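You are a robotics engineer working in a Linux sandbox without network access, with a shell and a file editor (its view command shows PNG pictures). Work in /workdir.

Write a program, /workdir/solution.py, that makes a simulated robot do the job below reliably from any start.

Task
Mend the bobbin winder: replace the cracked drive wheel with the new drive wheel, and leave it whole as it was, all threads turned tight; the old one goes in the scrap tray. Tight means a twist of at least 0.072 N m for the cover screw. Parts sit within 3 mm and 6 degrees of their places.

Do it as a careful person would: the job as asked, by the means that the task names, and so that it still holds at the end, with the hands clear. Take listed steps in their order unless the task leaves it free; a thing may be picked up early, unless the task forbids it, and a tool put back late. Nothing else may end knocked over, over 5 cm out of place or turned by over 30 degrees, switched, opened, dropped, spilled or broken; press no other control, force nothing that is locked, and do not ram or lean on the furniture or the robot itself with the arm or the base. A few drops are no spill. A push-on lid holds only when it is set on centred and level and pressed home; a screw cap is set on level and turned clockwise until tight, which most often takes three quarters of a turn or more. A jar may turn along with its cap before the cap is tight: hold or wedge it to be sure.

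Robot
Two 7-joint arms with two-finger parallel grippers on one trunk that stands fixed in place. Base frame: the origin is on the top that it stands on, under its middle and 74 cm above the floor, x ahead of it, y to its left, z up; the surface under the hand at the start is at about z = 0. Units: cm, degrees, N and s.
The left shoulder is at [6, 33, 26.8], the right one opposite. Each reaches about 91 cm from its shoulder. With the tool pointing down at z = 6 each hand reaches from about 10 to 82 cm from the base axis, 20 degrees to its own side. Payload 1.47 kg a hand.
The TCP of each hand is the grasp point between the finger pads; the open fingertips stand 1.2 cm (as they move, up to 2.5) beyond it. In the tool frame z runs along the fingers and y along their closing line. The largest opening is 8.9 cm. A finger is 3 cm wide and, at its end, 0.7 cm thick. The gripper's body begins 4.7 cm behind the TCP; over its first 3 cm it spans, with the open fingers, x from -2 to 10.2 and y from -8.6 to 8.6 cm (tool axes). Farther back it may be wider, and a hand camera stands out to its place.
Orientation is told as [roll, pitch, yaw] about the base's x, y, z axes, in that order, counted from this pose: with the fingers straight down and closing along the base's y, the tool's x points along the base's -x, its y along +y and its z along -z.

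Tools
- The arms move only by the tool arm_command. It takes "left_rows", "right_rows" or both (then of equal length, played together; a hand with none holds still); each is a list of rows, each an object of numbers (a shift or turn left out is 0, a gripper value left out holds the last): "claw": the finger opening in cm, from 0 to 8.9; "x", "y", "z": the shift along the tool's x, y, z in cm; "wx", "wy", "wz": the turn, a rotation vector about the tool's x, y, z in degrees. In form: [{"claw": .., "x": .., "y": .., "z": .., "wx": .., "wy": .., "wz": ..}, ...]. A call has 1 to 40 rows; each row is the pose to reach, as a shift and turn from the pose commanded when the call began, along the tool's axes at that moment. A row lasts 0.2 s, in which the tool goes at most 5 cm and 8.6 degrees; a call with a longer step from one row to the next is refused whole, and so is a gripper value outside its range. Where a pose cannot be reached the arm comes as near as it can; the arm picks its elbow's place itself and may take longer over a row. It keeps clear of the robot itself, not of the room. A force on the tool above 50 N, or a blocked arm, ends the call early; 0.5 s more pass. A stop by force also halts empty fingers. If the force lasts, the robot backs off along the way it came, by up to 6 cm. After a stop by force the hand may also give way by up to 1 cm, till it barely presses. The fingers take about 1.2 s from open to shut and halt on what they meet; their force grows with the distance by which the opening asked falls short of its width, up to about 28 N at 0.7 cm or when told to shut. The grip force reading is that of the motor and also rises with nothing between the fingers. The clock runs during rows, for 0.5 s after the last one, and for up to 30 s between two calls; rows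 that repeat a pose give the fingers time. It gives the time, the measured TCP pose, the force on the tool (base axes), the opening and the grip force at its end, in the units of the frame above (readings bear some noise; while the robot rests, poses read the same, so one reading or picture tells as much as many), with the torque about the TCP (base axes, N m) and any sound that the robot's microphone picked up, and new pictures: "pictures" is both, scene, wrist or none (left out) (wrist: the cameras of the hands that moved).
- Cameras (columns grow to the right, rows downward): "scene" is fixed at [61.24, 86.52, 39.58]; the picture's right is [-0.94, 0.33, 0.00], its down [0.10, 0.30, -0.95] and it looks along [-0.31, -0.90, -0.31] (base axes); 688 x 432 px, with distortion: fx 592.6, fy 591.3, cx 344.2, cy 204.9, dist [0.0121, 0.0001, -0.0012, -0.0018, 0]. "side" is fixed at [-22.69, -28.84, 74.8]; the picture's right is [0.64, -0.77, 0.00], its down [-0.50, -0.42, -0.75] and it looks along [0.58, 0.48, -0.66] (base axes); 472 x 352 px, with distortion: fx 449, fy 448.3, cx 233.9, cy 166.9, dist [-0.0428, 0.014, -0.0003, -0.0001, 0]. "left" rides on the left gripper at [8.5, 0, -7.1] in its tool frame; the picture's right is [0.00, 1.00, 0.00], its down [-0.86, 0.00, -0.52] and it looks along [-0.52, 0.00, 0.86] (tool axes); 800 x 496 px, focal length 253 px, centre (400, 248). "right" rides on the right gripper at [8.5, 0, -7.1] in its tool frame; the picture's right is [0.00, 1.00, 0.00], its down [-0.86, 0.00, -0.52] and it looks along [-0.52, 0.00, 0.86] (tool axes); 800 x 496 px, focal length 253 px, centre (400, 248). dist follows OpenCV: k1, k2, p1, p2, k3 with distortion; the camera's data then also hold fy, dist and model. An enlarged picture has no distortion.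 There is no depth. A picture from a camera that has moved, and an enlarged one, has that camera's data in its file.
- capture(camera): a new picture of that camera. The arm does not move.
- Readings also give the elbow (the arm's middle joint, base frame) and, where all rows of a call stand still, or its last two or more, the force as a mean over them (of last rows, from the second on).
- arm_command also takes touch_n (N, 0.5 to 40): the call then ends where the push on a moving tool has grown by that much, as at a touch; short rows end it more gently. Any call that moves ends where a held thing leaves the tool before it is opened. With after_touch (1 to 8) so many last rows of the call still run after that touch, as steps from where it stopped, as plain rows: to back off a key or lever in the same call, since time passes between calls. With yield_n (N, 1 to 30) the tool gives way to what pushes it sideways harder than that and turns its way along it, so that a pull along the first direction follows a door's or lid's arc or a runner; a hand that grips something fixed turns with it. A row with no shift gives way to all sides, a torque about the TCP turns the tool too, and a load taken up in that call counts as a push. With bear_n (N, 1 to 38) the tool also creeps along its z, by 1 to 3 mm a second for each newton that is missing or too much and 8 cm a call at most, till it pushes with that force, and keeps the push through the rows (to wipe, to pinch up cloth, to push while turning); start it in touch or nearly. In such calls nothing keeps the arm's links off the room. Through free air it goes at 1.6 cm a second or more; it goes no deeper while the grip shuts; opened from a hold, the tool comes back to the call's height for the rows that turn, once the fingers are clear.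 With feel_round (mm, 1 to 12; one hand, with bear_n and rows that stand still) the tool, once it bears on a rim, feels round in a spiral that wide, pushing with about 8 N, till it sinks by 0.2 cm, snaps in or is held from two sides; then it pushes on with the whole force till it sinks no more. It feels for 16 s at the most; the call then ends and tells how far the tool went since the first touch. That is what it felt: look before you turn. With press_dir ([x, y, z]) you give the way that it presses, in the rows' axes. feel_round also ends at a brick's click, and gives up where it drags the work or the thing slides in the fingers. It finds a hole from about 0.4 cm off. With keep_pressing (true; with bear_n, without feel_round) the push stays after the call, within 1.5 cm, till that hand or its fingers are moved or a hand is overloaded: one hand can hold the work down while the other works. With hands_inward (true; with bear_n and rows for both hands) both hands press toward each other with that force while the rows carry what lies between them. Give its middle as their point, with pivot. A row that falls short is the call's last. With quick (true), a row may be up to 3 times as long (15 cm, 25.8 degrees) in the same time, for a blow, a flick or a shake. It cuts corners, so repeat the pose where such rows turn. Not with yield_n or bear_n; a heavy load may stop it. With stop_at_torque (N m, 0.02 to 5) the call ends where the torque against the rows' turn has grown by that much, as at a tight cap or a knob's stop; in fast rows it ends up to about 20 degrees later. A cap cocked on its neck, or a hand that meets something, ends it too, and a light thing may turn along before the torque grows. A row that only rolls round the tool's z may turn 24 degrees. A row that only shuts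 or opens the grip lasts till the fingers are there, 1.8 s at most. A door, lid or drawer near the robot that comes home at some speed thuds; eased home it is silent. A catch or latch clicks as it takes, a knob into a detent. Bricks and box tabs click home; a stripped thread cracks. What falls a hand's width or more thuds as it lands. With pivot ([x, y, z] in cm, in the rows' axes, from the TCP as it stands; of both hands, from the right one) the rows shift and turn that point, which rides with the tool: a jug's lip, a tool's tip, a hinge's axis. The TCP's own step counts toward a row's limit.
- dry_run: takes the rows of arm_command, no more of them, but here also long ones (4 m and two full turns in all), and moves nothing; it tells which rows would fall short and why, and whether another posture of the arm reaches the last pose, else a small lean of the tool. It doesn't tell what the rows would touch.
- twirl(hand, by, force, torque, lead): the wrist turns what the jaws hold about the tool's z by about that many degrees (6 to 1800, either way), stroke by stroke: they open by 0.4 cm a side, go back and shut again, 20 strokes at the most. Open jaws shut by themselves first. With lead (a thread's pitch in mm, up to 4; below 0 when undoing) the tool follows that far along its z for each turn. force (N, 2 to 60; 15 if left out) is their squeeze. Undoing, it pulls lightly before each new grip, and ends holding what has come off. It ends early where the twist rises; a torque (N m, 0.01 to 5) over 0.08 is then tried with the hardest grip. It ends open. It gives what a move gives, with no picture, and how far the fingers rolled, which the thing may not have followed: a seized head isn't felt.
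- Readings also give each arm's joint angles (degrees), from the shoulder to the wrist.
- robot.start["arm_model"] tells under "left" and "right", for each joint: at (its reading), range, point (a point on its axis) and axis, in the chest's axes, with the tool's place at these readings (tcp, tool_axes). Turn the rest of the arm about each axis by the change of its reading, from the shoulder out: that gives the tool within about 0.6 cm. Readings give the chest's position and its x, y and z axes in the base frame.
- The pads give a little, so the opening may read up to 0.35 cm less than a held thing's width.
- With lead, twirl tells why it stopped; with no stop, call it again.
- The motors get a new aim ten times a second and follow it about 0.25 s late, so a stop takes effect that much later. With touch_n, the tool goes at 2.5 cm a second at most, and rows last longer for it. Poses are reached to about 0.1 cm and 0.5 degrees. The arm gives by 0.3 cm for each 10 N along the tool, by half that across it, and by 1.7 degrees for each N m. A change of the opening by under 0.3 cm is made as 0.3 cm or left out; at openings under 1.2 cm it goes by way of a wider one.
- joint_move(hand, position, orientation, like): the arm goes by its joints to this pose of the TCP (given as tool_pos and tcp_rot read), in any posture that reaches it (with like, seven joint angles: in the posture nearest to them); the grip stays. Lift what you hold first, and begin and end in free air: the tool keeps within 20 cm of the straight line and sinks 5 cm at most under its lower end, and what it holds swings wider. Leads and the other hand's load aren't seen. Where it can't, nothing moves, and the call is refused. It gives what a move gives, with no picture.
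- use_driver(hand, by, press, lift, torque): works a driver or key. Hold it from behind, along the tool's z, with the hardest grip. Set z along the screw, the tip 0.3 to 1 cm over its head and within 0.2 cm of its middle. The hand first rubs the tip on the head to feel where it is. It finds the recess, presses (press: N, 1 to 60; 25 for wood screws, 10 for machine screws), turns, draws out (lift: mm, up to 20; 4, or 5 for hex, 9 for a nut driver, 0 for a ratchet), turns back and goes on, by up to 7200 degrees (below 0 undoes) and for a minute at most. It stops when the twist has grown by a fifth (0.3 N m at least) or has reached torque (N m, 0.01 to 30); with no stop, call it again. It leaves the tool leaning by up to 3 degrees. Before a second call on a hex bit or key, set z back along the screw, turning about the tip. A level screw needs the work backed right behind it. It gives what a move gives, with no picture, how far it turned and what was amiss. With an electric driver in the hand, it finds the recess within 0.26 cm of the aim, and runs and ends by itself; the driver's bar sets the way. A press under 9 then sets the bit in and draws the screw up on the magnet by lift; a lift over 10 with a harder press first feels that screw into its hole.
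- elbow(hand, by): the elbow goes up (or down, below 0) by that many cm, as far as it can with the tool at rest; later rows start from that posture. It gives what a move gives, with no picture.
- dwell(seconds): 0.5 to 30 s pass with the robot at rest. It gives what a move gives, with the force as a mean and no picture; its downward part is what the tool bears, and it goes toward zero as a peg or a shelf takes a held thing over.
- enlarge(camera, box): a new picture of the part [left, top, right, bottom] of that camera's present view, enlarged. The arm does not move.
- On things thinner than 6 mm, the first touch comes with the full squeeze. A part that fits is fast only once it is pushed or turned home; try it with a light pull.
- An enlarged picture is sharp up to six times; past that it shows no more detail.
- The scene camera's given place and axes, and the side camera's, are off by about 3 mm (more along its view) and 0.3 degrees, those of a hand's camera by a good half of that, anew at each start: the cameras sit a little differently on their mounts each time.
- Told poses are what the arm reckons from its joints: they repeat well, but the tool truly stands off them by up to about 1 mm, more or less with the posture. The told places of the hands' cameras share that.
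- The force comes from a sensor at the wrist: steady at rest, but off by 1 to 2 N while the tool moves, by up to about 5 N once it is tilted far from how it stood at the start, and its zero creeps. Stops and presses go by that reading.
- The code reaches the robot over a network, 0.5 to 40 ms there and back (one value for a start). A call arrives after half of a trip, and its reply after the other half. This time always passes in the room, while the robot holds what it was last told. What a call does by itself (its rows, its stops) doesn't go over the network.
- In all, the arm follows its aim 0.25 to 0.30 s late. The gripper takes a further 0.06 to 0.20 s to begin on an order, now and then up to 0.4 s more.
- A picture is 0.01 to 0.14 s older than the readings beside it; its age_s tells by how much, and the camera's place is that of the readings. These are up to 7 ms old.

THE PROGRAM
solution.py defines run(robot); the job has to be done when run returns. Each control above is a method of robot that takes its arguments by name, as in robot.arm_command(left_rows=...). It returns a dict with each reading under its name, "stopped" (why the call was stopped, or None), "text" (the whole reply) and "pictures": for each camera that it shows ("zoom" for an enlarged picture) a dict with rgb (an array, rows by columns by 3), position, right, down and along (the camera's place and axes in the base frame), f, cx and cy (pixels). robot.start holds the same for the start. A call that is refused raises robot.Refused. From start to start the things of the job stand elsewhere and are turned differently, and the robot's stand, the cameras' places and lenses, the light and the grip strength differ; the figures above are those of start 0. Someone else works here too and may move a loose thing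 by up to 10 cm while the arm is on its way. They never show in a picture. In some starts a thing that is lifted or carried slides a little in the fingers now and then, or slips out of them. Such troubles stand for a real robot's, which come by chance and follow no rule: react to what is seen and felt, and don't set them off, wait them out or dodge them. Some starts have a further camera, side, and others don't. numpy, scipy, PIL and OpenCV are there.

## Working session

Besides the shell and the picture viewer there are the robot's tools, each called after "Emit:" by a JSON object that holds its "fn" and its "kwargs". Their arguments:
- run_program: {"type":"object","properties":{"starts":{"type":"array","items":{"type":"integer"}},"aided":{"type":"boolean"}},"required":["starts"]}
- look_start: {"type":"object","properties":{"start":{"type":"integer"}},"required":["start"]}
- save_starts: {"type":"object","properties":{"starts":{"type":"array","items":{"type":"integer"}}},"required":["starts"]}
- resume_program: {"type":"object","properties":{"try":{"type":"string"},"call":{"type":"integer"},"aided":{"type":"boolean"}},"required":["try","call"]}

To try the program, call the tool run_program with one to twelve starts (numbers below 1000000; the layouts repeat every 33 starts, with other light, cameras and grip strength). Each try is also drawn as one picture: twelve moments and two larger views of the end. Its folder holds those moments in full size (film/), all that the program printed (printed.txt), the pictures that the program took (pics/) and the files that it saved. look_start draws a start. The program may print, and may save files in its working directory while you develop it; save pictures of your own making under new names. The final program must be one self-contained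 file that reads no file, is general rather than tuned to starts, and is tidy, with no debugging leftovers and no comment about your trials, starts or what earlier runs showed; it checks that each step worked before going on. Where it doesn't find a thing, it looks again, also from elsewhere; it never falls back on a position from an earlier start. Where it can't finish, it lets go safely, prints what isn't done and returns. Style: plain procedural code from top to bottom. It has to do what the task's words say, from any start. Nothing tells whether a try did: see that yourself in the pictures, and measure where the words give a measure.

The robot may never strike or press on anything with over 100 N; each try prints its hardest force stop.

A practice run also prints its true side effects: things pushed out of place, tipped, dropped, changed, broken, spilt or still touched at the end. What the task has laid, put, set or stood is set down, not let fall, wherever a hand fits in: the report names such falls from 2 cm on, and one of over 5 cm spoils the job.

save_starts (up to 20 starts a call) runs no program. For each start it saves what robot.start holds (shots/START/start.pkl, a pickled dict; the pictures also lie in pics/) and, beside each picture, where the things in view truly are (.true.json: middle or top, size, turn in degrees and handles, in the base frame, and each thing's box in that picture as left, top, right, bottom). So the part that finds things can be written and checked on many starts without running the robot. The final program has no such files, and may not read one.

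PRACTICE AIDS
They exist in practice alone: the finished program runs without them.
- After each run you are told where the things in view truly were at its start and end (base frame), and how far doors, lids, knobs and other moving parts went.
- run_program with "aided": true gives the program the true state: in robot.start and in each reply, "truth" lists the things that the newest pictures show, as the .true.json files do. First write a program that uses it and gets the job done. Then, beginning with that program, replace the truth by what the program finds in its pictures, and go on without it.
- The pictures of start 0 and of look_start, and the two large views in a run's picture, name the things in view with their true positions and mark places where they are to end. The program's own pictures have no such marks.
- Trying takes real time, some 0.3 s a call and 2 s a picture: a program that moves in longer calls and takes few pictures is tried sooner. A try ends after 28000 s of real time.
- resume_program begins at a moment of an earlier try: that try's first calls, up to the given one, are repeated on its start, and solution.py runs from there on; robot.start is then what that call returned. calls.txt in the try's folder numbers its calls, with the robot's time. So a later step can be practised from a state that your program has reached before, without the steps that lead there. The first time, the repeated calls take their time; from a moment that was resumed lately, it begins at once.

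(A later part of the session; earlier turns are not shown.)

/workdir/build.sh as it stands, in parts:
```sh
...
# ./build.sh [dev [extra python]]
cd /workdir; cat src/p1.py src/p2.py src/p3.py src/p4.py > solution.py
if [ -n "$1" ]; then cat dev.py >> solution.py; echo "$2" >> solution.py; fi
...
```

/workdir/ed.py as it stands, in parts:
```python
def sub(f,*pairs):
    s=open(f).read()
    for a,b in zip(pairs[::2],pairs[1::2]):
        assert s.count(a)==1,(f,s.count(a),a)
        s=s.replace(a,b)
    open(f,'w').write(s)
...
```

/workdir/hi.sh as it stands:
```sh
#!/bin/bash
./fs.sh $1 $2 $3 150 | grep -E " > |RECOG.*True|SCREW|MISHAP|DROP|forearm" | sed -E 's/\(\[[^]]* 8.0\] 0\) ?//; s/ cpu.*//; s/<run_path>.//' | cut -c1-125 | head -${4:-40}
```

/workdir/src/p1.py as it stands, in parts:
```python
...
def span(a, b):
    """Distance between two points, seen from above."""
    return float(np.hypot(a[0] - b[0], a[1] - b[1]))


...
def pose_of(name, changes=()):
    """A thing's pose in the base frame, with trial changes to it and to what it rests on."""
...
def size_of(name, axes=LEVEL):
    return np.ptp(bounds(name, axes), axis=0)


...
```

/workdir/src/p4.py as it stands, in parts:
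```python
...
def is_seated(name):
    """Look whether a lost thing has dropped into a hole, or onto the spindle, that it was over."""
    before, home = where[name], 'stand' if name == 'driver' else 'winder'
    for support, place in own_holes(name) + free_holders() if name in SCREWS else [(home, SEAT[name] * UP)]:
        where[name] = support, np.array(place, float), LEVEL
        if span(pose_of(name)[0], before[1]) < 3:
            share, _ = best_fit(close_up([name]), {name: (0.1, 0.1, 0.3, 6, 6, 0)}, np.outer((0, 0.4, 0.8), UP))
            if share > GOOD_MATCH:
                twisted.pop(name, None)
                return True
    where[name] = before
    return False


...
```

Emit:
{"fn": "run_program", "kwargs": {"starts": [147,121,109,129,136,103,96,142,70,71,72,73], "aided": true}}

```text
start 147: the program ran to its end; ended at 99 s after 122 calls; force stops 0; side effects: none; picture: runs/087_start147/film.png
truly, at the start (base frame, cm): bobbin winder middle [24.1, -23.5, 5.5], turned 11.0 degrees; new drive wheel middle [29.3, -44.9, 1.1], turned 14.0 degrees; wheel cover middle [21.2, -24.1, 6.9], turned 11.0 degrees; bobbin middle [21.2, -24.1, 10.0], turned 11.0 degrees; cover screw middle [16.9, -24.9, 8.0], turned 11.0 degrees; cover screw middle [25.5, -23.2, 8.0], turned 11.0 degrees; bobbin collar middle [21.2, -24.0, 9.0], turned 11.0 degrees; scrap top [9.3, -11.3, 0.4], turned -47.0 degrees; leaflet middle [44.3, 7.7, 13.3], turned -54.0 degrees; cross screwdriver middle [52.9, -29.9, 7.8], turned -38.0 degrees; scrap tray middle [9.3, -11.3, 1.1], turned -47.0 degrees
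truly, at the end (base frame, cm): bobbin winder middle [24.1, -23.5, 5.5], turned 11.0 degrees; new drive wheel middle [29.3, -44.9, 1.1], turned 14.0 degrees; wheel cover middle [21.2, -24.1, 6.9], turned 11.0 degrees; bobbin middle [21.2, -24.1, 10.0], turned 11.0 degrees; cover screw middle [16.9, -24.9, 8.0], turned 11.0 degrees; cover screw middle [25.5, -23.2, 8.0], turned 11.0 degrees; bobbin collar middle [21.2, -24.0, 9.0], turned 11.0 degrees; scrap top [9.3, -11.3, 0.4], turned -47.0 degrees; leaflet middle [44.3, 7.7, 13.3], turned -54.0 degrees
Trying again: the driver is nowhere to be seen.
FAILED driver the driver is nowhere to be seen
t 98.7 cpu 30

start 121: the program ran to its end; ended at 140 s after 113 calls; force stops 0; side effects: none; picture: runs/087_start121/film.png
truly, at the start (base frame, cm): bobbin winder middle [20.1, -17.4, 5.5], turned -63.0 degrees; new drive wheel middle [5.8, -45.8, 1.1], turned 128.0 degrees; wheel cover middle [18.7, -14.7, 6.9], turned -63.0 degrees; bobbin middle [18.7, -14.7, 10.0], turned -63.0 degrees; cover screw middle [16.7, -10.8, 8.0], turned -63.0 degrees; cover screw middle [20.7, -18.7, 8.0], turned -63.0 degrees; bobbin collar middle [18.7, -14.7, 9.0], turned -63.0 degrees; scrap top [18.8, 3.2, 0.4], turned -63.0 degrees; leaflet middle [47.0, -10.6, 13.3], turned -103.0 degrees; cross screwdriver middle [27.5, -44.7, 7.8], turned -84.0 degrees; scrap tray middle [18.8, 3.2, 1.1], turned -63.0 degrees
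truly, at the end (base frame, cm): bobbin winder middle [20.1, -17.4, 5.5], turned -63.0 degrees; new drive wheel middle [5.8, -45.8, 1.1], turned 128.0 degrees; wheel cover middle [18.7, -14.7, 6.9], turned -63.0 degrees; bobbin middle [18.7, -14.7, 10.0], turned -63.0 degrees; cover screw middle [16.7, -10.8, 8.0], turned -63.0 degrees; cover screw middle [20.7, -18.7, 8.0], turned -63.0 degrees; bobbin collar middle [18.7, -14.7, 9.0], turned -63.0 degrees; scrap top [18.8, 3.2, 0.4], turned -63.0 degrees; cross screwdriver middle [8.3, -59.5, 1.2], turned -133.0 degrees
FAILED driver the driver slipped out of the fingers
t 139.9 cpu 50

start 109: the program ran to its end; ended at 117 s after 105 calls; force stops 0; side effects: none; picture: runs/087_start109/film.png
truly, at the start (base frame, cm): bobbin winder middle [17.1, -19.7, 5.5], turned -49.0 degrees; new drive wheel middle [42.1, -38.2, 1.1], turned -156.0 degrees; wheel cover middle [15.1, -17.5, 6.9], turned -49.0 degrees; bobbin middle [15.1, -17.5, 10.0], turned -49.0 degrees; cover screw middle [18.0, -20.8, 8.0], turned -49.0 degrees; bobbin collar middle [15.1, -17.5, 9.0], turned -49.0 degrees; scrap top [24.1, -5.8, 0.4], turned -30.0 degrees; leaflet middle [50.7, 2.9, 13.3], turned -59.0 degrees; scrap tray middle [24.1, -5.8, 1.1], turned -30.0 degrees; cross screwdriver middle [54.9, -30.6, 7.8], turned -40.0 degrees
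truly, at the end (base frame, cm): bobbin winder middle [17.1, -19.7, 5.5], turned -49.0 degrees; new drive wheel middle [42.1, -38.2, 1.1], turned -156.0 degrees; wheel cover middle [15.1, -17.5, 6.9], turned -49.0 degrees; bobbin middle [15.1, -17.5, 10.0], turned -49.0 degrees; cover screw middle [12.2, -14.2, 8.0], turned -49.0 degrees; cover screw middle [18.0, -20.8, 8.0], turned -49.0 degrees; bobbin collar middle [15.1, -17.5, 9.0], turned -49.0 degrees; scrap top [22.1, -4.6, 0.4], turned -36.0 degrees; cross screwdriver middle [55.0, -30.8, 7.8], turned 12.0 degrees; leaflet middle [50.7, 2.9, 13.3], turned -59.0 degrees
t 116.7 cpu 16

start 129: the program ran to its end; ended at 162 s after 146 calls; force stops 0; side effects: none; picture: runs/087_start129/film.png
truly, at the start (base frame, cm): bobbin winder middle [18.7, -0.3, 5.5], turned -48.0 degrees; new drive wheel middle [2.3, -14.5, 1.1], turned -156.0 degrees; wheel cover middle [16.7, 1.9, 6.9], turned -48.0 degrees; bobbin middle [16.7, 1.9, 10.0], turned -48.0 degrees; bobbin collar middle [16.7, 1.9, 9.0], turned -48.0 degrees; scrap top [26.2, 25.3, 0.4], turned -79.0 degrees; cross screwdriver middle [31.4, -19.7, 7.8], turned -85.0 degrees; leaflet middle [49.9, 12.7, 13.3], turned -100.0 degrees; scrap tray middle [26.2, 25.3, 1.1], turned -79.0 degrees
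truly, at the end (base frame, cm): bobbin winder middle [18.7, -0.3, 5.5], turned -48.0 degrees; new drive wheel middle [2.3, -14.5, 1.1], turned -156.0 degrees; wheel cover middle [16.7, 1.9, 6.9], turned -48.0 degrees; bobbin middle [16.7, 1.9, 10.0], turned -48.0 degrees; cover screw middle [13.7, 5.2, 8.0], turned -48.0 degrees; cover screw middle [19.6, -1.4, 8.0], turned -48.0 degrees; bobbin collar middle [16.7, 1.9, 9.0], turned -48.0 degrees; scrap top [26.2, 25.3, 0.4], turned -79.0 degrees; cross screwdriver middle [31.1, -19.9, 7.8], turned 112.0 degrees; leaflet middle [49.9, 12.7, 13.3], turned -100.0 degrees
t 161.7 cpu 29

start 136: the program ran to its end; ended at 122 s after 116 calls; force stops 0; side effects: none; picture: runs/087_start136/film.png
truly, at the start (base frame, cm): bobbin winder middle [26.6, -24.9, 5.5], turned 7.0 degrees; new drive wheel middle [43.4, -45.5, 1.1], turned -72.0 degrees; wheel cover middle [23.6, -25.3, 6.9], turned 7.0 degrees; bobbin middle [23.6, -25.3, 10.0], turned 7.0 degrees; cover screw middle [19.3, -25.9, 8.0], turned 7.0 degrees; cover screw middle [28.0, -24.7, 8.0], turned 7.0 degrees; bobbin collar middle [23.6, -25.3, 9.0], turned 7.0 degrees; scrap top [12.9, -6.0, 0.4], turned -13.0 degrees; leaflet middle [51.4, -1.7, 13.3], turned -37.0 degrees; cross screwdriver middle [57.4, -30.6, 7.8], turned -41.0 degrees
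truly, at the end (base frame, cm): bobbin winder middle [26.6, -24.9, 5.5], turned 7.0 degrees; new drive wheel middle [43.4, -45.5, 1.1], turned -72.0 degrees; wheel cover middle [23.6, -25.3, 6.9], turned 7.0 degrees; bobbin middle [23.6, -25.3, 10.0], turned 7.0 degrees; cover screw middle [19.3, -25.9, 8.0], turned 7.0 degrees; cover screw middle [28.0, -24.7, 8.0], turned 7.0 degrees; bobbin collar middle [23.6, -25.3, 9.0], turned 7.0 degrees; scrap top [12.9, -6.0, 0.4], turned -13.0 degrees; cross screwdriver middle [57.3, -31.0, 7.8], turned 57.0 degrees; leaflet middle [51.4, -1.7, 13.3], turned -37.0 degrees
t 122.2 cpu 18

start 103: the program ran to its end; ended at 109 s after 115 calls; force stops 0; side effects: none; picture: runs/087_start103/film.png
truly, at the start (base frame, cm): bobbin winder middle [26.6, -24.9, 5.5], turned 7.0 degrees; new drive wheel middle [43.4, -45.5, 1.1], turned -72.0 degrees; wheel cover middle [23.6, -25.3, 6.9], turned 7.0 degrees; bobbin middle [23.6, -25.3, 10.0], turned 7.0 degrees; cover screw middle [19.3, -25.9, 8.0], turned 7.0 degrees; cover screw middle [28.0, -24.7, 8.0], turned 7.0 degrees; bobbin collar middle [23.6, -25.3, 9.0], turned 7.0 degrees; scrap top [12.9, -6.0, 0.4], turned -13.0 degrees; leaflet middle [51.4, -1.7, 13.3], turned -37.0 degrees; cross screwdriver middle [57.4, -30.6, 7.8], turned -41.0 degrees; scrap tray middle [12.9, -6.0, 1.1], turned -13.0 degrees
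truly, at the end (base frame, cm): bobbin winder middle [26.6, -24.9, 5.5], turned 7.0 degrees; new drive wheel middle [43.4, -45.5, 1.1], turned -72.0 degrees; wheel cover middle [23.6, -25.3, 6.9], turned 7.0 degrees; bobbin middle [23.6, -25.3, 10.0], turned 7.0 degrees; cover screw middle [19.3, -25.9, 8.0], turned 7.0 degrees; cover screw middle [28.0, -24.7, 8.0], turned 7.0 degrees; bobbin collar middle [23.6, -25.3, 9.0], turned 7.0 degrees; scrap top [12.9, -6.0, 0.4], turned -13.0 degrees; leaflet middle [51.4, -1.7, 13.3], turned -37.0 degrees
Trying again: the driver is nowhere to be seen.
FAILED driver the driver is nowhere to be seen
t 108.7 cpu 42

start 96: the program ran to its end; ended at 79 s after 140 calls; force stops 0; side effects: none; picture: runs/087_start96/film.png
truly, at the start (base frame, cm): bobbin winder middle [18.7, -0.3, 5.5], turned -48.0 degrees; new drive wheel middle [2.3, -14.5, 1.1], turned -156.0 degrees; wheel cover middle [16.7, 1.9, 6.9], turned -48.0 degrees; bobbin middle [16.7, 1.9, 10.0], turned -48.0 degrees; cover screw middle [13.7, 5.2, 8.0], turned -48.0 degrees; cover screw middle [19.6, -1.4, 8.0], turned -48.0 degrees; bobbin collar middle [16.7, 1.9, 9.0], turned -48.0 degrees; scrap top [26.2, 25.3, 0.4], turned -79.0 degrees; leaflet middle [49.9, 12.7, 13.3], turned -100.0 degrees; cross screwdriver middle [31.4, -19.7, 7.8], turned -85.0 degrees; scrap tray middle [26.2, 25.3, 1.1], turned -79.0 degrees
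truly, at the end (base frame, cm): bobbin winder middle [18.7, -0.3, 5.5], turned -48.0 degrees; new drive wheel middle [2.3, -14.5, 1.1], turned -156.0 degrees; wheel cover middle [16.7, 1.9, 6.9], turned -48.0 degrees; bobbin middle [16.7, 1.9, 10.0], turned -48.0 degrees; cover screw middle [13.7, 5.2, 8.0], turned -48.0 degrees; cover screw middle [19.6, -1.4, 8.0], turned -48.0 degrees; bobbin collar middle [16.7, 1.9, 9.0], turned -48.0 degrees; scrap top [26.5, 25.6, 0.4], turned -82.0 degrees; cross screwdriver middle [10.5, 25.0, 1.2], turned -16.0 degrees; scrap tray middle [26.5, 25.6, 1.1], turned -82.0 degrees; leaflet middle [49.9, 12.7, 13.3], turned -100.0 degrees
Trying again: the driver is nowhere to be seen.
FAILED driver the driver is nowhere to be seen
t 78.9 cpu 18

start 142: the program ran to its end; ended at 156 s after 105 calls; force stops 0; side effects: none; picture: runs/087_start142/film.png
truly, at the start (base frame, cm): bobbin winder middle [17.1, -19.7, 5.5], turned -49.0 degrees; new drive wheel middle [42.1, -38.2, 1.1], turned -156.0 degrees; wheel cover middle [15.1, -17.5, 6.9], turned -49.0 degrees; bobbin middle [15.1, -17.5, 10.0], turned -49.0 degrees; cover screw middle [12.2, -14.2, 8.0], turned -49.0 degrees; cover screw middle [18.0, -20.8, 8.0], turned -49.0 degrees; bobbin collar middle [15.1, -17.5, 9.0], turned -49.0 degrees; scrap top [24.1, -5.8, 0.4], turned -30.0 degrees; leaflet middle [50.7, 2.9, 13.3], turned -59.0 degrees; cross screwdriver middle [54.9, -30.6, 7.8], turned -40.0 degrees; scrap tray middle [24.1, -5.8, 1.1], turned -30.0 degrees
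truly, at the end (base frame, cm): bobbin winder middle [17.1, -19.7, 5.5], turned -49.0 degrees; new drive wheel middle [42.1, -38.2, 1.1], turned -156.0 degrees; wheel cover middle [15.1, -17.5, 6.9], turned -49.0 degrees; bobbin middle [15.1, -17.5, 10.0], turned -49.0 degrees; cover screw middle [12.2, -14.2, 8.0], turned -49.0 degrees; cover screw middle [18.0, -20.8, 8.0], turned -49.0 degrees; bobbin collar middle [15.1, -17.5, 9.0], turned -49.0 degrees; scrap top [24.1, -5.8, 0.4], turned -30.0 degrees; cross screwdriver middle [54.9, -30.8, 7.8], turned -167.0 degrees; leaflet middle [50.7, 2.9, 13.3], turned -59.0 degrees
t 155.9 cpu 46

start 70: the program ran to its end; ended at 147 s after 124 calls; force stops 0; side effects: none; picture: runs/087_start70/film.png
truly, at the start (base frame, cm): bobbin winder middle [26.6, -24.9, 5.5], turned 7.0 degrees; new drive wheel middle [43.4, -45.5, 1.1], turned -72.0 degrees; wheel cover middle [23.6, -25.3, 6.9], turned 7.0 degrees; bobbin middle [23.6, -25.3, 10.0], turned 7.0 degrees; cover screw middle [19.3, -25.9, 8.0], turned 7.0 degrees; cover screw middle [28.0, -24.7, 8.0], turned 7.0 degrees; bobbin collar middle [23.6, -25.3, 9.0], turned 7.0 degrees; scrap top [12.9, -6.0, 0.4], turned -13.0 degrees; leaflet middle [51.4, -1.7, 13.3], turned -37.0 degrees; cross screwdriver middle [57.4, -30.6, 7.8], turned -41.0 degrees; scrap tray middle [12.9, -6.0, 1.1], turned -13.0 degrees
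truly, at the end (base frame, cm): bobbin winder middle [26.6, -24.9, 5.5], turned 7.0 degrees; new drive wheel middle [43.4, -45.5, 1.1], turned -72.0 degrees; wheel cover middle [23.6, -25.3, 6.9], turned 7.0 degrees; bobbin middle [23.6, -25.3, 10.0], turned 7.0 degrees; cover screw middle [19.3, -25.9, 8.0], turned 7.0 degrees; cover screw middle [28.0, -24.7, 8.0], turned 7.0 degrees; bobbin collar middle [23.6, -25.3, 9.0], turned 7.0 degrees; scrap top [12.9, -6.0, 0.4], turned -13.0 degrees; cross screwdriver middle [57.2, -30.9, 7.8], turned 102.0 degrees; leaflet middle [51.8, -1.1, 13.3], turned -36.0 degrees
t 147.1 cpu 37

start 71: the program ran to its end; ended at 155 s after 171 calls; force stops 0; side effects: none; picture: runs/087_start71/film.png
truly, at the start (base frame, cm): bobbin winder middle [29.6, -14.6, 5.5], turned -23.0 degrees; new drive wheel middle [12.5, -40.7, 1.1], turned 105.0 degrees; wheel cover middle [26.9, -13.5, 6.9], turned -23.0 degrees; bobbin middle [26.9, -13.5, 10.0], turned -23.0 degrees; cover screw middle [22.8, -11.7, 8.0], turned -23.0 degrees; cover screw middle [30.9, -15.2, 8.0], turned -23.0 degrees; bobbin collar middle [26.9, -13.5, 9.0], turned -23.0 degrees; scrap top [18.8, 5.2, 0.4], turned -63.0 degrees; cross screwdriver middle [44.9, -35.2, 7.8], turned -52.0 degrees; leaflet middle [51.2, -0.8, 13.3], turned -58.0 degrees; scrap tray middle [18.8, 5.2, 1.1], turned -63.0 degrees
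truly, at the end (base frame, cm): bobbin winder middle [29.6, -14.6, 5.5], turned -23.0 degrees; new drive wheel middle [12.5, -40.7, 1.1], turned 105.0 degrees; wheel cover middle [26.9, -13.5, 6.9], turned -23.0 degrees; bobbin middle [26.9, -13.5, 10.0], turned -23.0 degrees; cover screw middle [22.8, -11.7, 8.0], turned -23.0 degrees; cover screw middle [30.9, -15.2, 8.0], turned -23.0 degrees; bobbin collar middle [26.9, -13.5, 9.0], turned -23.0 degrees; scrap top [18.8, 5.2, 0.4], turned -63.0 degrees; cross screwdriver middle [44.9, -35.1, 7.8], turned 89.0 degrees; leaflet middle [51.5, -0.6, 13.3], turned -57.0 degrees
t 155.3 cpu 20

start 72: the program ran to its end; ended at 130 s after 143 calls; force stops 0; side effects: none; picture: runs/087_start72/film.png
truly, at the start (base frame, cm): bobbin winder middle [31.5, -20.8, 5.5], turned -6.0 degrees; new drive wheel middle [36.5, -39.7, 1.1], turned -48.0 degrees; wheel cover middle [28.5, -20.5, 6.9], turned -6.0 degrees; bobbin middle [28.5, -20.5, 10.0], turned -6.0 degrees; cover screw middle [24.1, -20.0, 8.0], turned -6.0 degrees; cover screw middle [32.9, -21.0, 8.0], turned -6.0 degrees; bobbin collar middle [28.5, -20.5, 9.0], turned -6.0 degrees; scrap top [31.4, 3.1, 0.4], turned -20.0 degrees; leaflet middle [58.2, 4.4, 13.3], turned -38.0 degrees; scrap tray middle [31.4, 3.1, 1.1], turned -20.0 degrees; cross screwdriver middle [59.7, -30.0, 7.8], turned -39.0 degrees
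truly, at the end (base frame, cm): bobbin winder middle [31.5, -20.8, 5.5], turned -6.0 degrees; new drive wheel middle [36.5, -39.7, 1.1], turned -48.0 degrees; wheel cover middle [28.5, -20.5, 6.9], turned -6.0 degrees; bobbin middle [28.5, -20.5, 10.0], turned -6.0 degrees; cover screw middle [24.1, -20.0, 8.0], turned -6.0 degrees; cover screw middle [32.9, -21.0, 8.0], turned -6.0 degrees; bobbin collar middle [28.5, -20.5, 9.0], turned -6.0 degrees; scrap top [31.4, 3.1, 0.4], turned -20.0 degrees
Trying again: the driver is nowhere to be seen.
FAILED driver the driver is nowhere to be seen
t 130.1 cpu 53

start 73: the program ran to its end; ended at 101 s after 102 calls; force stops 0; side effects: none; picture: runs/087_start73/film.png
truly, at the start (base frame, cm): bobbin winder middle [34.6, -14.1, 5.5], turned -24.0 degrees; new drive wheel middle [26.5, -37.1, 1.1], turned -106.0 degrees; wheel cover middle [31.9, -12.9, 6.9], turned -24.0 degrees; bobbin middle [31.9, -12.9, 10.0], turned -24.0 degrees; cover screw middle [27.8, -11.1, 8.0], turned -24.0 degrees; cover screw middle [35.9, -14.7, 8.0], turned -24.0 degrees; bobbin collar middle [31.9, -12.9, 9.0], turned -24.0 degrees; scrap top [15.3, -1.0, 0.4], turned -49.0 degrees; leaflet middle [54.8, -2.1, 13.3], turned -44.0 degrees; cross screwdriver middle [52.8, -33.6, 7.8], turned -51.0 degrees; scrap tray middle [15.3, -1.0, 1.1], turned -49.0 degrees
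truly, at the end (base frame, cm): bobbin winder middle [34.6, -14.1, 5.5], turned -24.0 degrees; new drive wheel middle [26.5, -37.1, 1.1], turned -106.0 degrees; wheel cover middle [31.9, -12.9, 6.9], turned -24.0 degrees; bobbin middle [31.9, -12.9, 10.0], turned -24.0 degrees; cover screw middle [27.8, -11.1, 8.0], turned -24.0 degrees; cover screw middle [35.9, -14.7, 8.0], turned -24.0 degrees; bobbin collar middle [31.9, -12.9, 9.0], turned -24.0 degrees; scrap top [15.3, -1.0, 0.4], turned -49.0 degrees; cross screwdriver middle [52.9, -33.7, 7.8], turned -138.0 degrees; leaflet middle [54.8, -2.1, 13.3], turned -44.0 degrees
t 100.7 cpu 16
```

```bash
cd /workdir && for s in 121 96 147 103 72; do echo == $s; awk '/DROP driver/{f=1} f' runs/087_start$s/log.txt | grep -E "DROP|RECOG|MISHAP| > |heard|STRAYS.*driver [1-9]" | sed -E 's/ cpu.*//; s/<run_path>.//; s/ r [0-9]+ .*heard/ heard/' | cut -c1-130 | head -16; done
```

```text
== 121
  71.2 #36 DROP driver 7
  72.7 #37 MISHAP Mishap: the driver slipped out of the fingers
  75.8 #42  > take driver 
  75.8 #43   STRAYS 010_wide driver 1 [ 33.6  -18.33   0.  ]
  75.8 #44   RECOG 11 driver [ 33.6  -18.33   0.  ] True [ 32.73 -22.     1.26] 90 [([32.8, -22.0, 1.2], 90)]
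  75.8 #44  > drag driver 
  78.2 #48   RECOG 12 driver [ 34.02 -18.47  -0.  ] True [ 32.75 -22.04   1.26] 90 [([32.8, -22.0, 1.2], 90)]
  92.0 #55  > take driver 
  92.0 #56   STRAYS 013_wide driver 1 [33.72 -3.14  0.  ]
  92.0 #57   RECOG 14 driver [33.72 -3.14  0.  ] True [32.81 -7.11  1.26] 90 [([32.9, -7.0, 1.2], 90)]
  93.8 #61   RECOG 15 driver [34.08 -3.58  0.  ] True [32.81 -7.11  1.26] 90 [([32.9, -7.0, 1.2], 90)]
 101.0 #68  > seat driver -90
 112.5 #77     heard: thud, thud, thud']
 112.5 #77 MISHAP Mishap: the driver slipped out of the fingers
 118.0 #82  > take driver 
 118.0 #83   STRAYS 017_wide driver 1 [  1.12 -56.36   0.  ]
== 96
  43.2 #35 DROP driver 7
  44.6 #36 MISHAP Mishap: the driver slipped out of the fingers
  47.9 #41  > take driver 
  47.9 #42   STRAYS 010_wide driver 1 [14.62 19.85  0.  ]
  47.9 #43   RECOG 11 driver [14.62 19.85  0.  ] False [([13.8, 25.2, 1.2], 90)]
  47.9 #43  > hunt driver 
  49.8 #47   STRAYS 012_wide driver 1 [14.37 22.09  0.  ]
  49.8 #48   RECOG 13 driver [14.37 22.09  0.  ] False [([13.8, 25.2, 1.2], 90)]
  52.3 #52   STRAYS 014_wide driver 1 [14.31 21.87  0.  ]
  52.3 #53   RECOG 15 driver [14.31 21.87  0.  ] True [14.12 24.69  1.85] 86 [([13.8, 25.2, 1.2], 90)]
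  52.3 #55  > drag driver 
  58.9 #93   RECOG 16 driver [15.2  21.15  0.61] False [([13.8, 25.2, 1.2], 90)]
  58.9 #94   STRAYS 017_wide driver 1 [14.43 22.03  0.  ]
  58.9 #95   RECOG 18 driver [14.43 22.03  0.  ] True [13.72 25.35  1.26] 90 [([13.8, 25.2, 1.2], 90)]
  69.7 #110  > take driver 
  69.7 #111   STRAYS 019_wide driver 1 [10.08 24.03  0.  ]
== 147
  52.7 #38 DROP driver 2
  54.0 #39 MISHAP Mishap: the driver slipped out of the fingers
  57.1 #44  > take driver 
  57.1 #45   STRAYS 010_wide driver 1 [ 50.99 -29.91   3.99]
  57.1 #46   RECOG 11 driver [ 50.99 -29.91   3.99] False [([52.6, -30.1, 7.8], 3)]
  57.1 #46  > hunt driver 
  59.2 #50   STRAYS 012_wide driver 2 [ 51.48 -31.25   3.99] [ 50.96 -31.92   0.  ]
  59.2 #51   RECOG 13 driver [ 51.48 -31.25   3.99] False [([52.6, -30.1, 7.8], 3)]
  59.2 #52   RECOG 14 driver [ 50.96 -31.92   0.  ] False [([52.6, -30.1, 7.8], 3)]
  62.0 #56   STRAYS 015_wide driver 1 [ 52.75 -29.03   3.99]
  62.0 #57   RECOG 16 driver [ 52.75 -29.03   3.99] False [([52.6, -30.1, 7.8], 3)]
  65.0 #61   STRAYS 017_wide driver 2 [ 53.84 -34.34   0.  ] [ 53.28 -32.73   3.99]
  65.0 #62   RECOG 18 driver [ 53.84 -34.34   0.  ] False [([52.6, -30.1, 7.8], 3)]
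  65.0 #63   RECOG 19 driver [ 53.28 -32.73   3.99] False [([52.6, -30.1, 7.8], 3)]
  67.6 #67   STRAYS 020_wide driver 1 [ 53.84 -29.71   3.99]
  67.6 #68   RECOG 21 driver [ 53.84 -29.71   3.99] False [([52.6, -30.1, 7.8], 3)]
== 103
  66.8 #38 DROP driver 3
  68.4 #39 MISHAP Mishap: the driver slipped out of the fingers
  71.4 #44  > take driver 
  71.4 #45   STRAYS 010_wide driver 1 [ 57.36 -31.78   3.98]
  71.4 #46   RECOG 11 driver [ 57.36 -31.78   3.98] False [([57.3, -31.0, 7.8], 3)]
  71.4 #46  > hunt driver 
  72.9 #50   STRAYS 012_wide driver 1 [ 57.64 -32.75   3.98]
  72.9 #51   RECOG 13 driver [ 57.64 -32.75   3.98] False [([57.3, -31.0, 7.8], 3)]
  75.3 #55   STRAYS 014_wide driver 1 [ 59.08 -30.58   3.98]
  75.3 #56   RECOG 15 driver [ 59.08 -30.58   3.98] False [([57.3, -31.0, 7.8], 3)]
  78.0 #60   STRAYS 016_wide driver 1 [ 60.48 -36.01   0.  ]
  78.0 #61   RECOG 17 driver [ 60.48 -36.01   0.  ] False [([57.3, -31.0, 7.8], 3)]
  80.2 #65   STRAYS 018_wide driver 2 [ 59.51 -30.83   3.98] [ 60.82 -30.61   0.  ]
  80.2 #66   RECOG 19 driver [ 59.51 -30.83   3.98] False [([57.3, -31.0, 7.8], 3)]
  80.2 #67   RECOG 20 driver [ 60.82 -30.61   0.  ] False [([57.3, -31.0, 7.8], 3)]
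  82.7 #71   STRAYS 021_wide driver 1 [ 62.9  -24.09   0.  ]
== 72
  64.9 #35 DROP driver 3
  66.5 #36 MISHAP Mishap: the driver slipped out of the fingers
  69.5 #41  > take driver 
  69.5 #42   STRAYS 010_wide driver 1 [ 59.58 -30.51   3.98]
  69.5 #43   RECOG 11 driver [ 59.58 -30.51   3.98] False [([59.5, -29.9, 7.8], 2)]
  69.5 #43  > hunt driver 
  71.6 #47   STRAYS 012_wide driver 1 [ 59.81 -31.8    3.98]
  71.6 #48   RECOG 13 driver [ 59.81 -31.8    3.98] False [([59.5, -29.9, 7.8], 2)]
  73.6 #52   STRAYS 014_wide driver 1 [ 61.2  -29.42   3.98]
  73.6 #53   RECOG 15 driver [ 61.2  -29.42   3.98] False [([59.5, -29.9, 7.8], 2)]
  76.6 #57   STRAYS 016_wide driver 1 [ 63.12 -35.16   0.  ]
  76.6 #58   RECOG 17 driver [ 63.12 -35.16   0.  ] False [([59.5, -29.9, 7.8], 2)]
  78.9 #62   STRAYS 018_wide driver 2 [ 61.84 -29.42   3.98] [ 63.4  -29.09   0.  ]
  78.9 #63   RECOG 19 driver [ 61.84 -29.42   3.98] False [([59.5, -29.9, 7.8], 2)]
  78.9 #64   RECOG 20 driver [ 63.4  -29.09   0.  ] False [([59.5, -29.9, 7.8], 2)]
  81.8 #68   STRAYS 021_wide driver 1 [ 67.72 -37.94   0.  ]
```

```bash
cd /workdir && awk '$1>=93 && $1<=113' runs/087_start121/log.txt | grep -v "  fit " | cut -c1-250; echo; awk '$1>=118' runs/087_start121/log.txt | grep -v "  fit " | cut -c1-220 | tail -n 14
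```

```text
  93.8 #60     r 1 {'quick': True} [33.84, -2.6, 10.57] [-0.1, -0.1, -102.7] F [0.2, -0.1, 0.2] T 0.01 w 4.96 el 56 J7 -30   
  93.8 #61   RECOG 15 driver [34.08 -3.58  0.  ] True [32.81 -7.11  1.26] 90 [([32.9, -7.0, 1.2], 90)] cpu 0.4
  95.1 #63     r 1 {'quick': True} [33.79, -2.65, 8.11] [-0.1, -0.2, -102.7] F [0.2, -0.1, 0.1] T 0.01 w 4.96 el 56 J7 -31   
  95.9 #65     r 1  [33.87, -2.65, 5.62] [-0.1, -0.2, -102.8] F [0.2, -0.1, -0.2] T 0.01 w 4.96 el 55 J7 -33   
  97.8 #66     r 7 {'touch_n': 5} [33.83, -2.58, 2.62] [-0.1, -0.1, -102.8] F [0.2, 0.4, 0.5] T -0.01 w 4.96 el 54 J7 -37   
  99.2 #67     r 1  [33.8, -2.61, 2.59] [-0.1, -0.1, -102.8] F [0.3, 0.2, 0.0] T 0.01 w 2.4 el 54 J7 -37   
 101.0 #68     r 6 {'touch_n': 12} [33.85, -2.61, 4.78] [-0.1, -0.1, -102.7] F [0.3, 0.1, -0.4] T 0.01 w 2.4 el 55 J7 -35 ('held', array([ 31.29, -14.16,   3.45]))  
 101.0 #68  > seat driver -90
 106.2 #72     r 17 {'quick': True} [27.35, -44.63, 20.92] [0.1, 0.0, 60.2] F [0.0, 0.3, -0.6] T -0.01 w 2.4 el 49 J7 108 ('held', array([ 33.19, -34.34,  19.57]))  
 106.2 #73   measured stand True [ 27.37 -44.62   0.02] -83.9 [8.8, 8.81] []
 112.5 #77     r 40 {'quick': False} [26.59, -45.71, 20.19] [0.1, 0.3, -124.3] F [0.3, 0.0, -0.1] T 0.0 w 0.0 el 36 J7 -39 ('held', array([ 19.96, -55.51,  18.78])) stopped in row 28 (right hand): the held thing left the tool; the commanded pose is n
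 112.5 #77 MISHAP <run_path>.Mishap: the driver slipped out of the fingers
 112.5 #79    truth [('in winder', [20.1, -17.4, 5.5], -63.0, 0), ('ive wheel', [5.8, -45.8, 1.1], 128.0, 0), ('eel cover', [18.7, -14.7, 6.9], -63.0, 0), ('bobbin', [18.7, -14.7, 10.0], -63.0, 0), ('ver screw', [16.7, -10.8, 8.0], -63.0, 0), ('ver s

 122.3 #94   RECOG 22 driver [  1.41 -57.34   0.  ] True [  1.99 -60.82   1.26] 90 [([2.0, -60.7, 1.2], 90)] cpu 0.4
 124.8 #97     r 7 {'quick': True} [1.23, -56.23, 10.56] [0.3, 0.1, -81.4] F [0.3, -0.1, 0.0] T 0.01 w 5.0 el 52 J7 144   
 124.8 #98   RECOG 23 driver [  0.95 -57.28  -0.  ] True [  2.   -60.84   1.26] 90 [([2.0, -60.7, 1.2], 90)] cpu 0.4
 126.1 #100     r 1 {'quick': True} [1.26, -56.25, 8.07] [0.1, 0.2, -81.0] F [0.3, 0.1, 0.0] T 0.01 w 5.0 el 54 J7 144   
 126.9 #102     r 1  [1.27, -56.29, 5.57] [0.1, 0.2, -81.0] F [0.1, 0.0, 0.1] T 0.0 w 5.0 el 55 J7 144   
 128.8 #103     r 7 {'touch_n': 5} [1.29, -56.29, 2.57] [0.1, 0.2, -81.0] F [0.2, 0.0, -0.1] T 0.01 w 5.0 el 56 J7 145   
 130.4 #104     r 1  [1.29, -56.29, 2.56] [0.1, 0.1, -81.0] F [0.2, 0.0, 0.0] T 0.0 w 2.4 el 56 J7 145   
 132.2 #105     r 6 {'touch_n': 12} [1.3, -56.27, 4.8] [0.1, 0.1, -81.0] F [0.7, -0.1, -0.3] T 0.0 w 2.4 el 55 J7 145 ('held', array([  3.13, -67.96,   3.5 ]))  
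 132.2 #105  > seat driver -90
 133.8 #110     r 17 {'quick': True} [8.85, -56.71, 8.77] [0.0, 0.3, -0.8] F [0.2, 0.1, -0.1] T 0.01 w 0.0 el 54 J7 88 ('held', array([ 20.68, -56.9 ,   7.43])) stopped in row 5 (right hand): the held thing left the tool
 135.2 #111     r 1  [8.85, -56.71, 8.77] [0.0, 0.2, -0.9] F [0.1, 0.2, -0.1] T 0.01 w 2.01 el 54 J7 88   
 138.9 #112     r 2 {'touch_n': 10} [8.86, -56.7, 16.83] [-0.1, 0.2, -0.9] F [0.2, 0.0, 0.1] T 0.0 w 2.01 el 50 J7 88   
 139.9 #113     r 2  [8.85, -56.69, 24.81] [-0.1, 0.2, -0.9] F [0.1, 0.2, 0.6] T 0.02 w 2.01 el 49 J7 88   
 139.9 #113 END [0, 16, 27]
```

```bash
cd /workdir && for s in 70 71; do echo == $s; awk '/DROP driver/{f=1} f' runs/087_start$s/log.txt | grep -v -E "  fit |STRAYS|unreach|truth|elbow|OFF" | sed -E 's/ cpu.*//; s/<run_path>.//' | cut -c1-170 | head -24; done
```

```text
== 70
  65.8 #38 DROP driver 4
  67.9 #39     r 1  [44.85, -24.89, 25.4] [0.6, -0.3, 165.5] F [-0.3, -0.3, -0.7] T -0.01 w 0.0 el 56 J7 25 ('held', array([ 44.82, -25.  ,  13.18]))  
  67.9 #39 MISHAP Mishap: the driver slipped out of the fingers
  69.3 #42     r 1  [44.9, -24.9, 25.48] [0.6, -0.2, 165.5] F [0.3, -0.2, -0.3] T -0.01 w 2.99 el 56 J7 25   
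  70.0 #43     r 1 {'touch_n': 10} [44.9, -24.9, 25.47] [0.6, -0.2, 165.5] F [0.3, -0.1, -0.3] T -0.01 w 2.99 el 56 J7 25   
  70.8 #44  > take driver 
  70.8 #46   RECOG 11 driver [ 55.75 -18.29   0.  ] True [ 53.14 -15.59   1.26] 90 [([58.3, -20.4, 1.3], 90)]
  70.8 #46  > drag driver 
  73.2 #49     r 6 {'quick': True} [56.36, -18.0, 10.99] [-0.1, 0.3, 150.0] F [0.2, -0.2, 0.9] T -0.02 w 0.0 el 53 J7 49   
  73.2 #50   RECOG 12 driver [ 56.27 -18.07  -0.  ] True [ 58.66 -20.34   1.95] 85 [([58.3, -20.4, 1.3], 90)]
  74.5 #53     r 1 {'quick': True} [55.49, -17.84, 12.11] [-0.2, 0.1, 149.9] F [0.1, -0.3, 0.2] T 0.01 w 0.0 el 54 J7 49   
  74.5 #54   RECOG 13 driver [ 55.55 -17.83   0.72] False [([58.3, -20.4, 1.3], 90)]
  74.5 #56   RECOG 15 driver [ 55.72 -18.41   0.  ] True [ 58.48 -20.31   1.26] 90 [([58.3, -20.4, 1.3], 90)]
  76.6 #58     r 2 {'quick': True} [55.35, -17.9, 6.11] [0.0, -0.1, 149.9] F [0.2, 0.1, -0.1] T -0.01 w 0.0 el 52 J7 50   
  78.9 #59     r 9 {'touch_n': 4} [55.36, -17.8, 4.87] [0.0, -0.1, 149.9] F [0.0, 0.0, 0.3] T 0.0 w 0.0 el 51 J7 50  stopped in row 9 (right hand): TOUCH 
  79.8 #61     r 1  [55.38, -17.8, 4.87] [0.0, -0.1, 149.9] F [-0.2, -0.1, 2.3] T 0.0 w 0.0 el 51 J7 50   
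  88.0 #62     r 38 {'touch_n': 15} [68.41, -25.17, 4.87] [-0.1, 0.0, 150.1] F [-2.0, 0.6, 6.2] T -0.01 w 0.0 el 45 J7 39   
  88.9 #63     r 2  [68.27, -25.29, 10.49] [0.0, 0.1, 150.1] F [-0.2, -0.1, 0.0] T -0.01 w 0.0 el 47 J7 39   
  88.9 #63  > take driver 
  88.9 #65   RECOG 17 driver [ 68.68 -25.89   0.  ] True [ 71.33 -27.8    1.25] 90 [([71.2, -27.8, 1.2], 90)]
  92.7 #68     r 13 {'quick': True} [67.59, -24.99, 10.62] [0.2, -0.1, -35.6] F [-0.3, 0.1, -0.1] T 0.0 w 4.93 el 46 J7 -122   
  93.9 #70   RECOG 18 driver [ 68.19 -25.34  -0.  ] True [ 71.33 -27.75   1.26] 90 [([71.2, -27.8, 1.2], 90)]
  95.3 #72     r 1 {'quick': True} [67.55, -25.01, 8.05] [0.1, 0.0, -35.7] F [0.4, -0.4, 0.0] T -0.01 w 4.93 el 46 J7 -133   
  96.0 #74     r 1  [67.68, -25.09, 5.77] [0.2, -0.1, -35.7] F [0.3, -0.2, 0.0] T 0.0 w 4.93 el 46 J7 -132   
== 71
  37.7 #35 DROP driver 4
  39.1 #36     r 1  [39.18, -23.07, 25.46] [0.5, 0.0, 169.7] F [0.2, -0.1, -0.1] T 0.0 w 0.0 el 54 J7 10 ('held', array([ 39.16, -23.19,  13.19]))  
  39.1 #36 MISHAP Mishap: the driver slipped out of the fingers
  40.6 #39     r 1  [39.18, -23.07, 25.46] [0.5, 0.0, 169.7] F [0.3, 0.1, -0.1] T 0.0 w 3.0 el 54 J7 10   
  41.4 #40     r 1 {'touch_n': 10} [39.18, -23.07, 25.46] [0.5, 0.0, 169.7] F [0.1, 0.0, -0.3] T 0.0 w 3.0 el 54 J7 10   
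  42.7 #41  > take driver 
  42.7 #43   RECOG 11 driver [ 40.49 -24.03   0.  ] True [ 42.7  -26.93   1.26] 90 [([42.6, -26.9, 1.2], 90)]
  42.7 #43  > drag driver 
  44.6 #46     r 3 {'quick': True} [40.21, -23.79, 10.98] [-0.1, -0.2, 179.7] F [0.1, 0.1, -0.2] T 0.0 w 0.0 el 57 J7 13   
  44.6 #47   RECOG 12 driver [ 40.23 -23.78   0.  ] True [ 38.56 -21.31   1.26] 90 [([42.6, -26.9, 1.2], 90)]
  45.9 #50     r 1 {'quick': True} [41.08, -24.5, 10.96] [-0.1, 0.0, 179.7] F [0.3, 0.1, 0.0] T 0.0 w 0.0 el 57 J7 12   
  45.9 #51   RECOG 13 driver [ 41.04 -24.44   0.  ] True [ 38.62 -21.28   1.26] 90 [([42.6, -26.9, 1.2], 90)]
  47.3 #53     r 1 {'quick': True} [41.17, -24.44, 6.21] [-0.1, -0.1, -179.9] F [0.2, -0.1, 0.0] T 0.0 w 0.0 el 56 J7 13   
  49.7 #54     r 10 {'touch_n': 4} [41.2, -24.4, 4.83] [-0.1, 0.0, -179.8] F [0.3, 0.1, 0.3] T 0.01 w 0.0 el 56 J7 14  stopped in row 10 (right hand): TOUCH 
  50.8 #56     r 1  [41.18, -24.45, 4.85] [-0.1, 0.1, -179.8] F [0.6, 0.8, 2.6] T 0.0 w 0.0 el 56 J7 13   
  59.0 #57     r 38 {'touch_n': 15} [31.55, -35.94, 4.5] [-0.1, 0.0, -179.9] F [0.4, 0.3, -0.3] T 0.01 w 0.0 el 56 J7 -6   
  60.0 #58     r 2  [31.48, -35.94, 10.45] [-0.1, 0.1, -179.8] F [0.4, 0.4, 0.0] T -0.01 w 0.0 el 54 J7 -6   
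  60.0 #58  > take driver 
  60.0 #60   RECOG 15 driver [ 40.18 -23.97   0.  ] False [([42.5, -27.2, 1.2], 90)]
  60.0 #60  > hunt driver 
  63.0 #63     r 5 {'quick': True} [34.44, -15.43, 27.99] [0.2, 11.9, -148.1] F [0.4, -0.1, -0.1] T 0.01 w 8.84 el 53 J7 -8   
  63.0 #65   RECOG 17 driver [ 40.48 -25.24   0.  ] True [ 42.65 -27.17   1.26] 90 [([42.5, -27.2, 1.2], 90)]
  63.0 #65  > drag driver 
  66.3 #68     r 6 {'quick': True} [40.05, -24.13, 10.9] [0.2, -0.2, 179.9] F [0.1, 0.3, -0.2] T 0.0 w 0.0 el 56 J7 12   
```

```bash
cd /workdir && cat > e1.py <<'EOF'
from ed import *
sub('src/p4.py', "        if span(pose_of(name)[0], before[1]) < 3:", "        if span(pose_of(name)[0], before[1]) < max(3, *size_of(name)):")
EOF
python3 e1.py && awk 'length>120 {print FILENAME": "FNR}' src/*.py; python3 -m pyflakes src/p1.py 2>&1 | head -3; ./build.sh dev ""
```

```text
python3.13: No module named pyflakes
2065 solution.py
```

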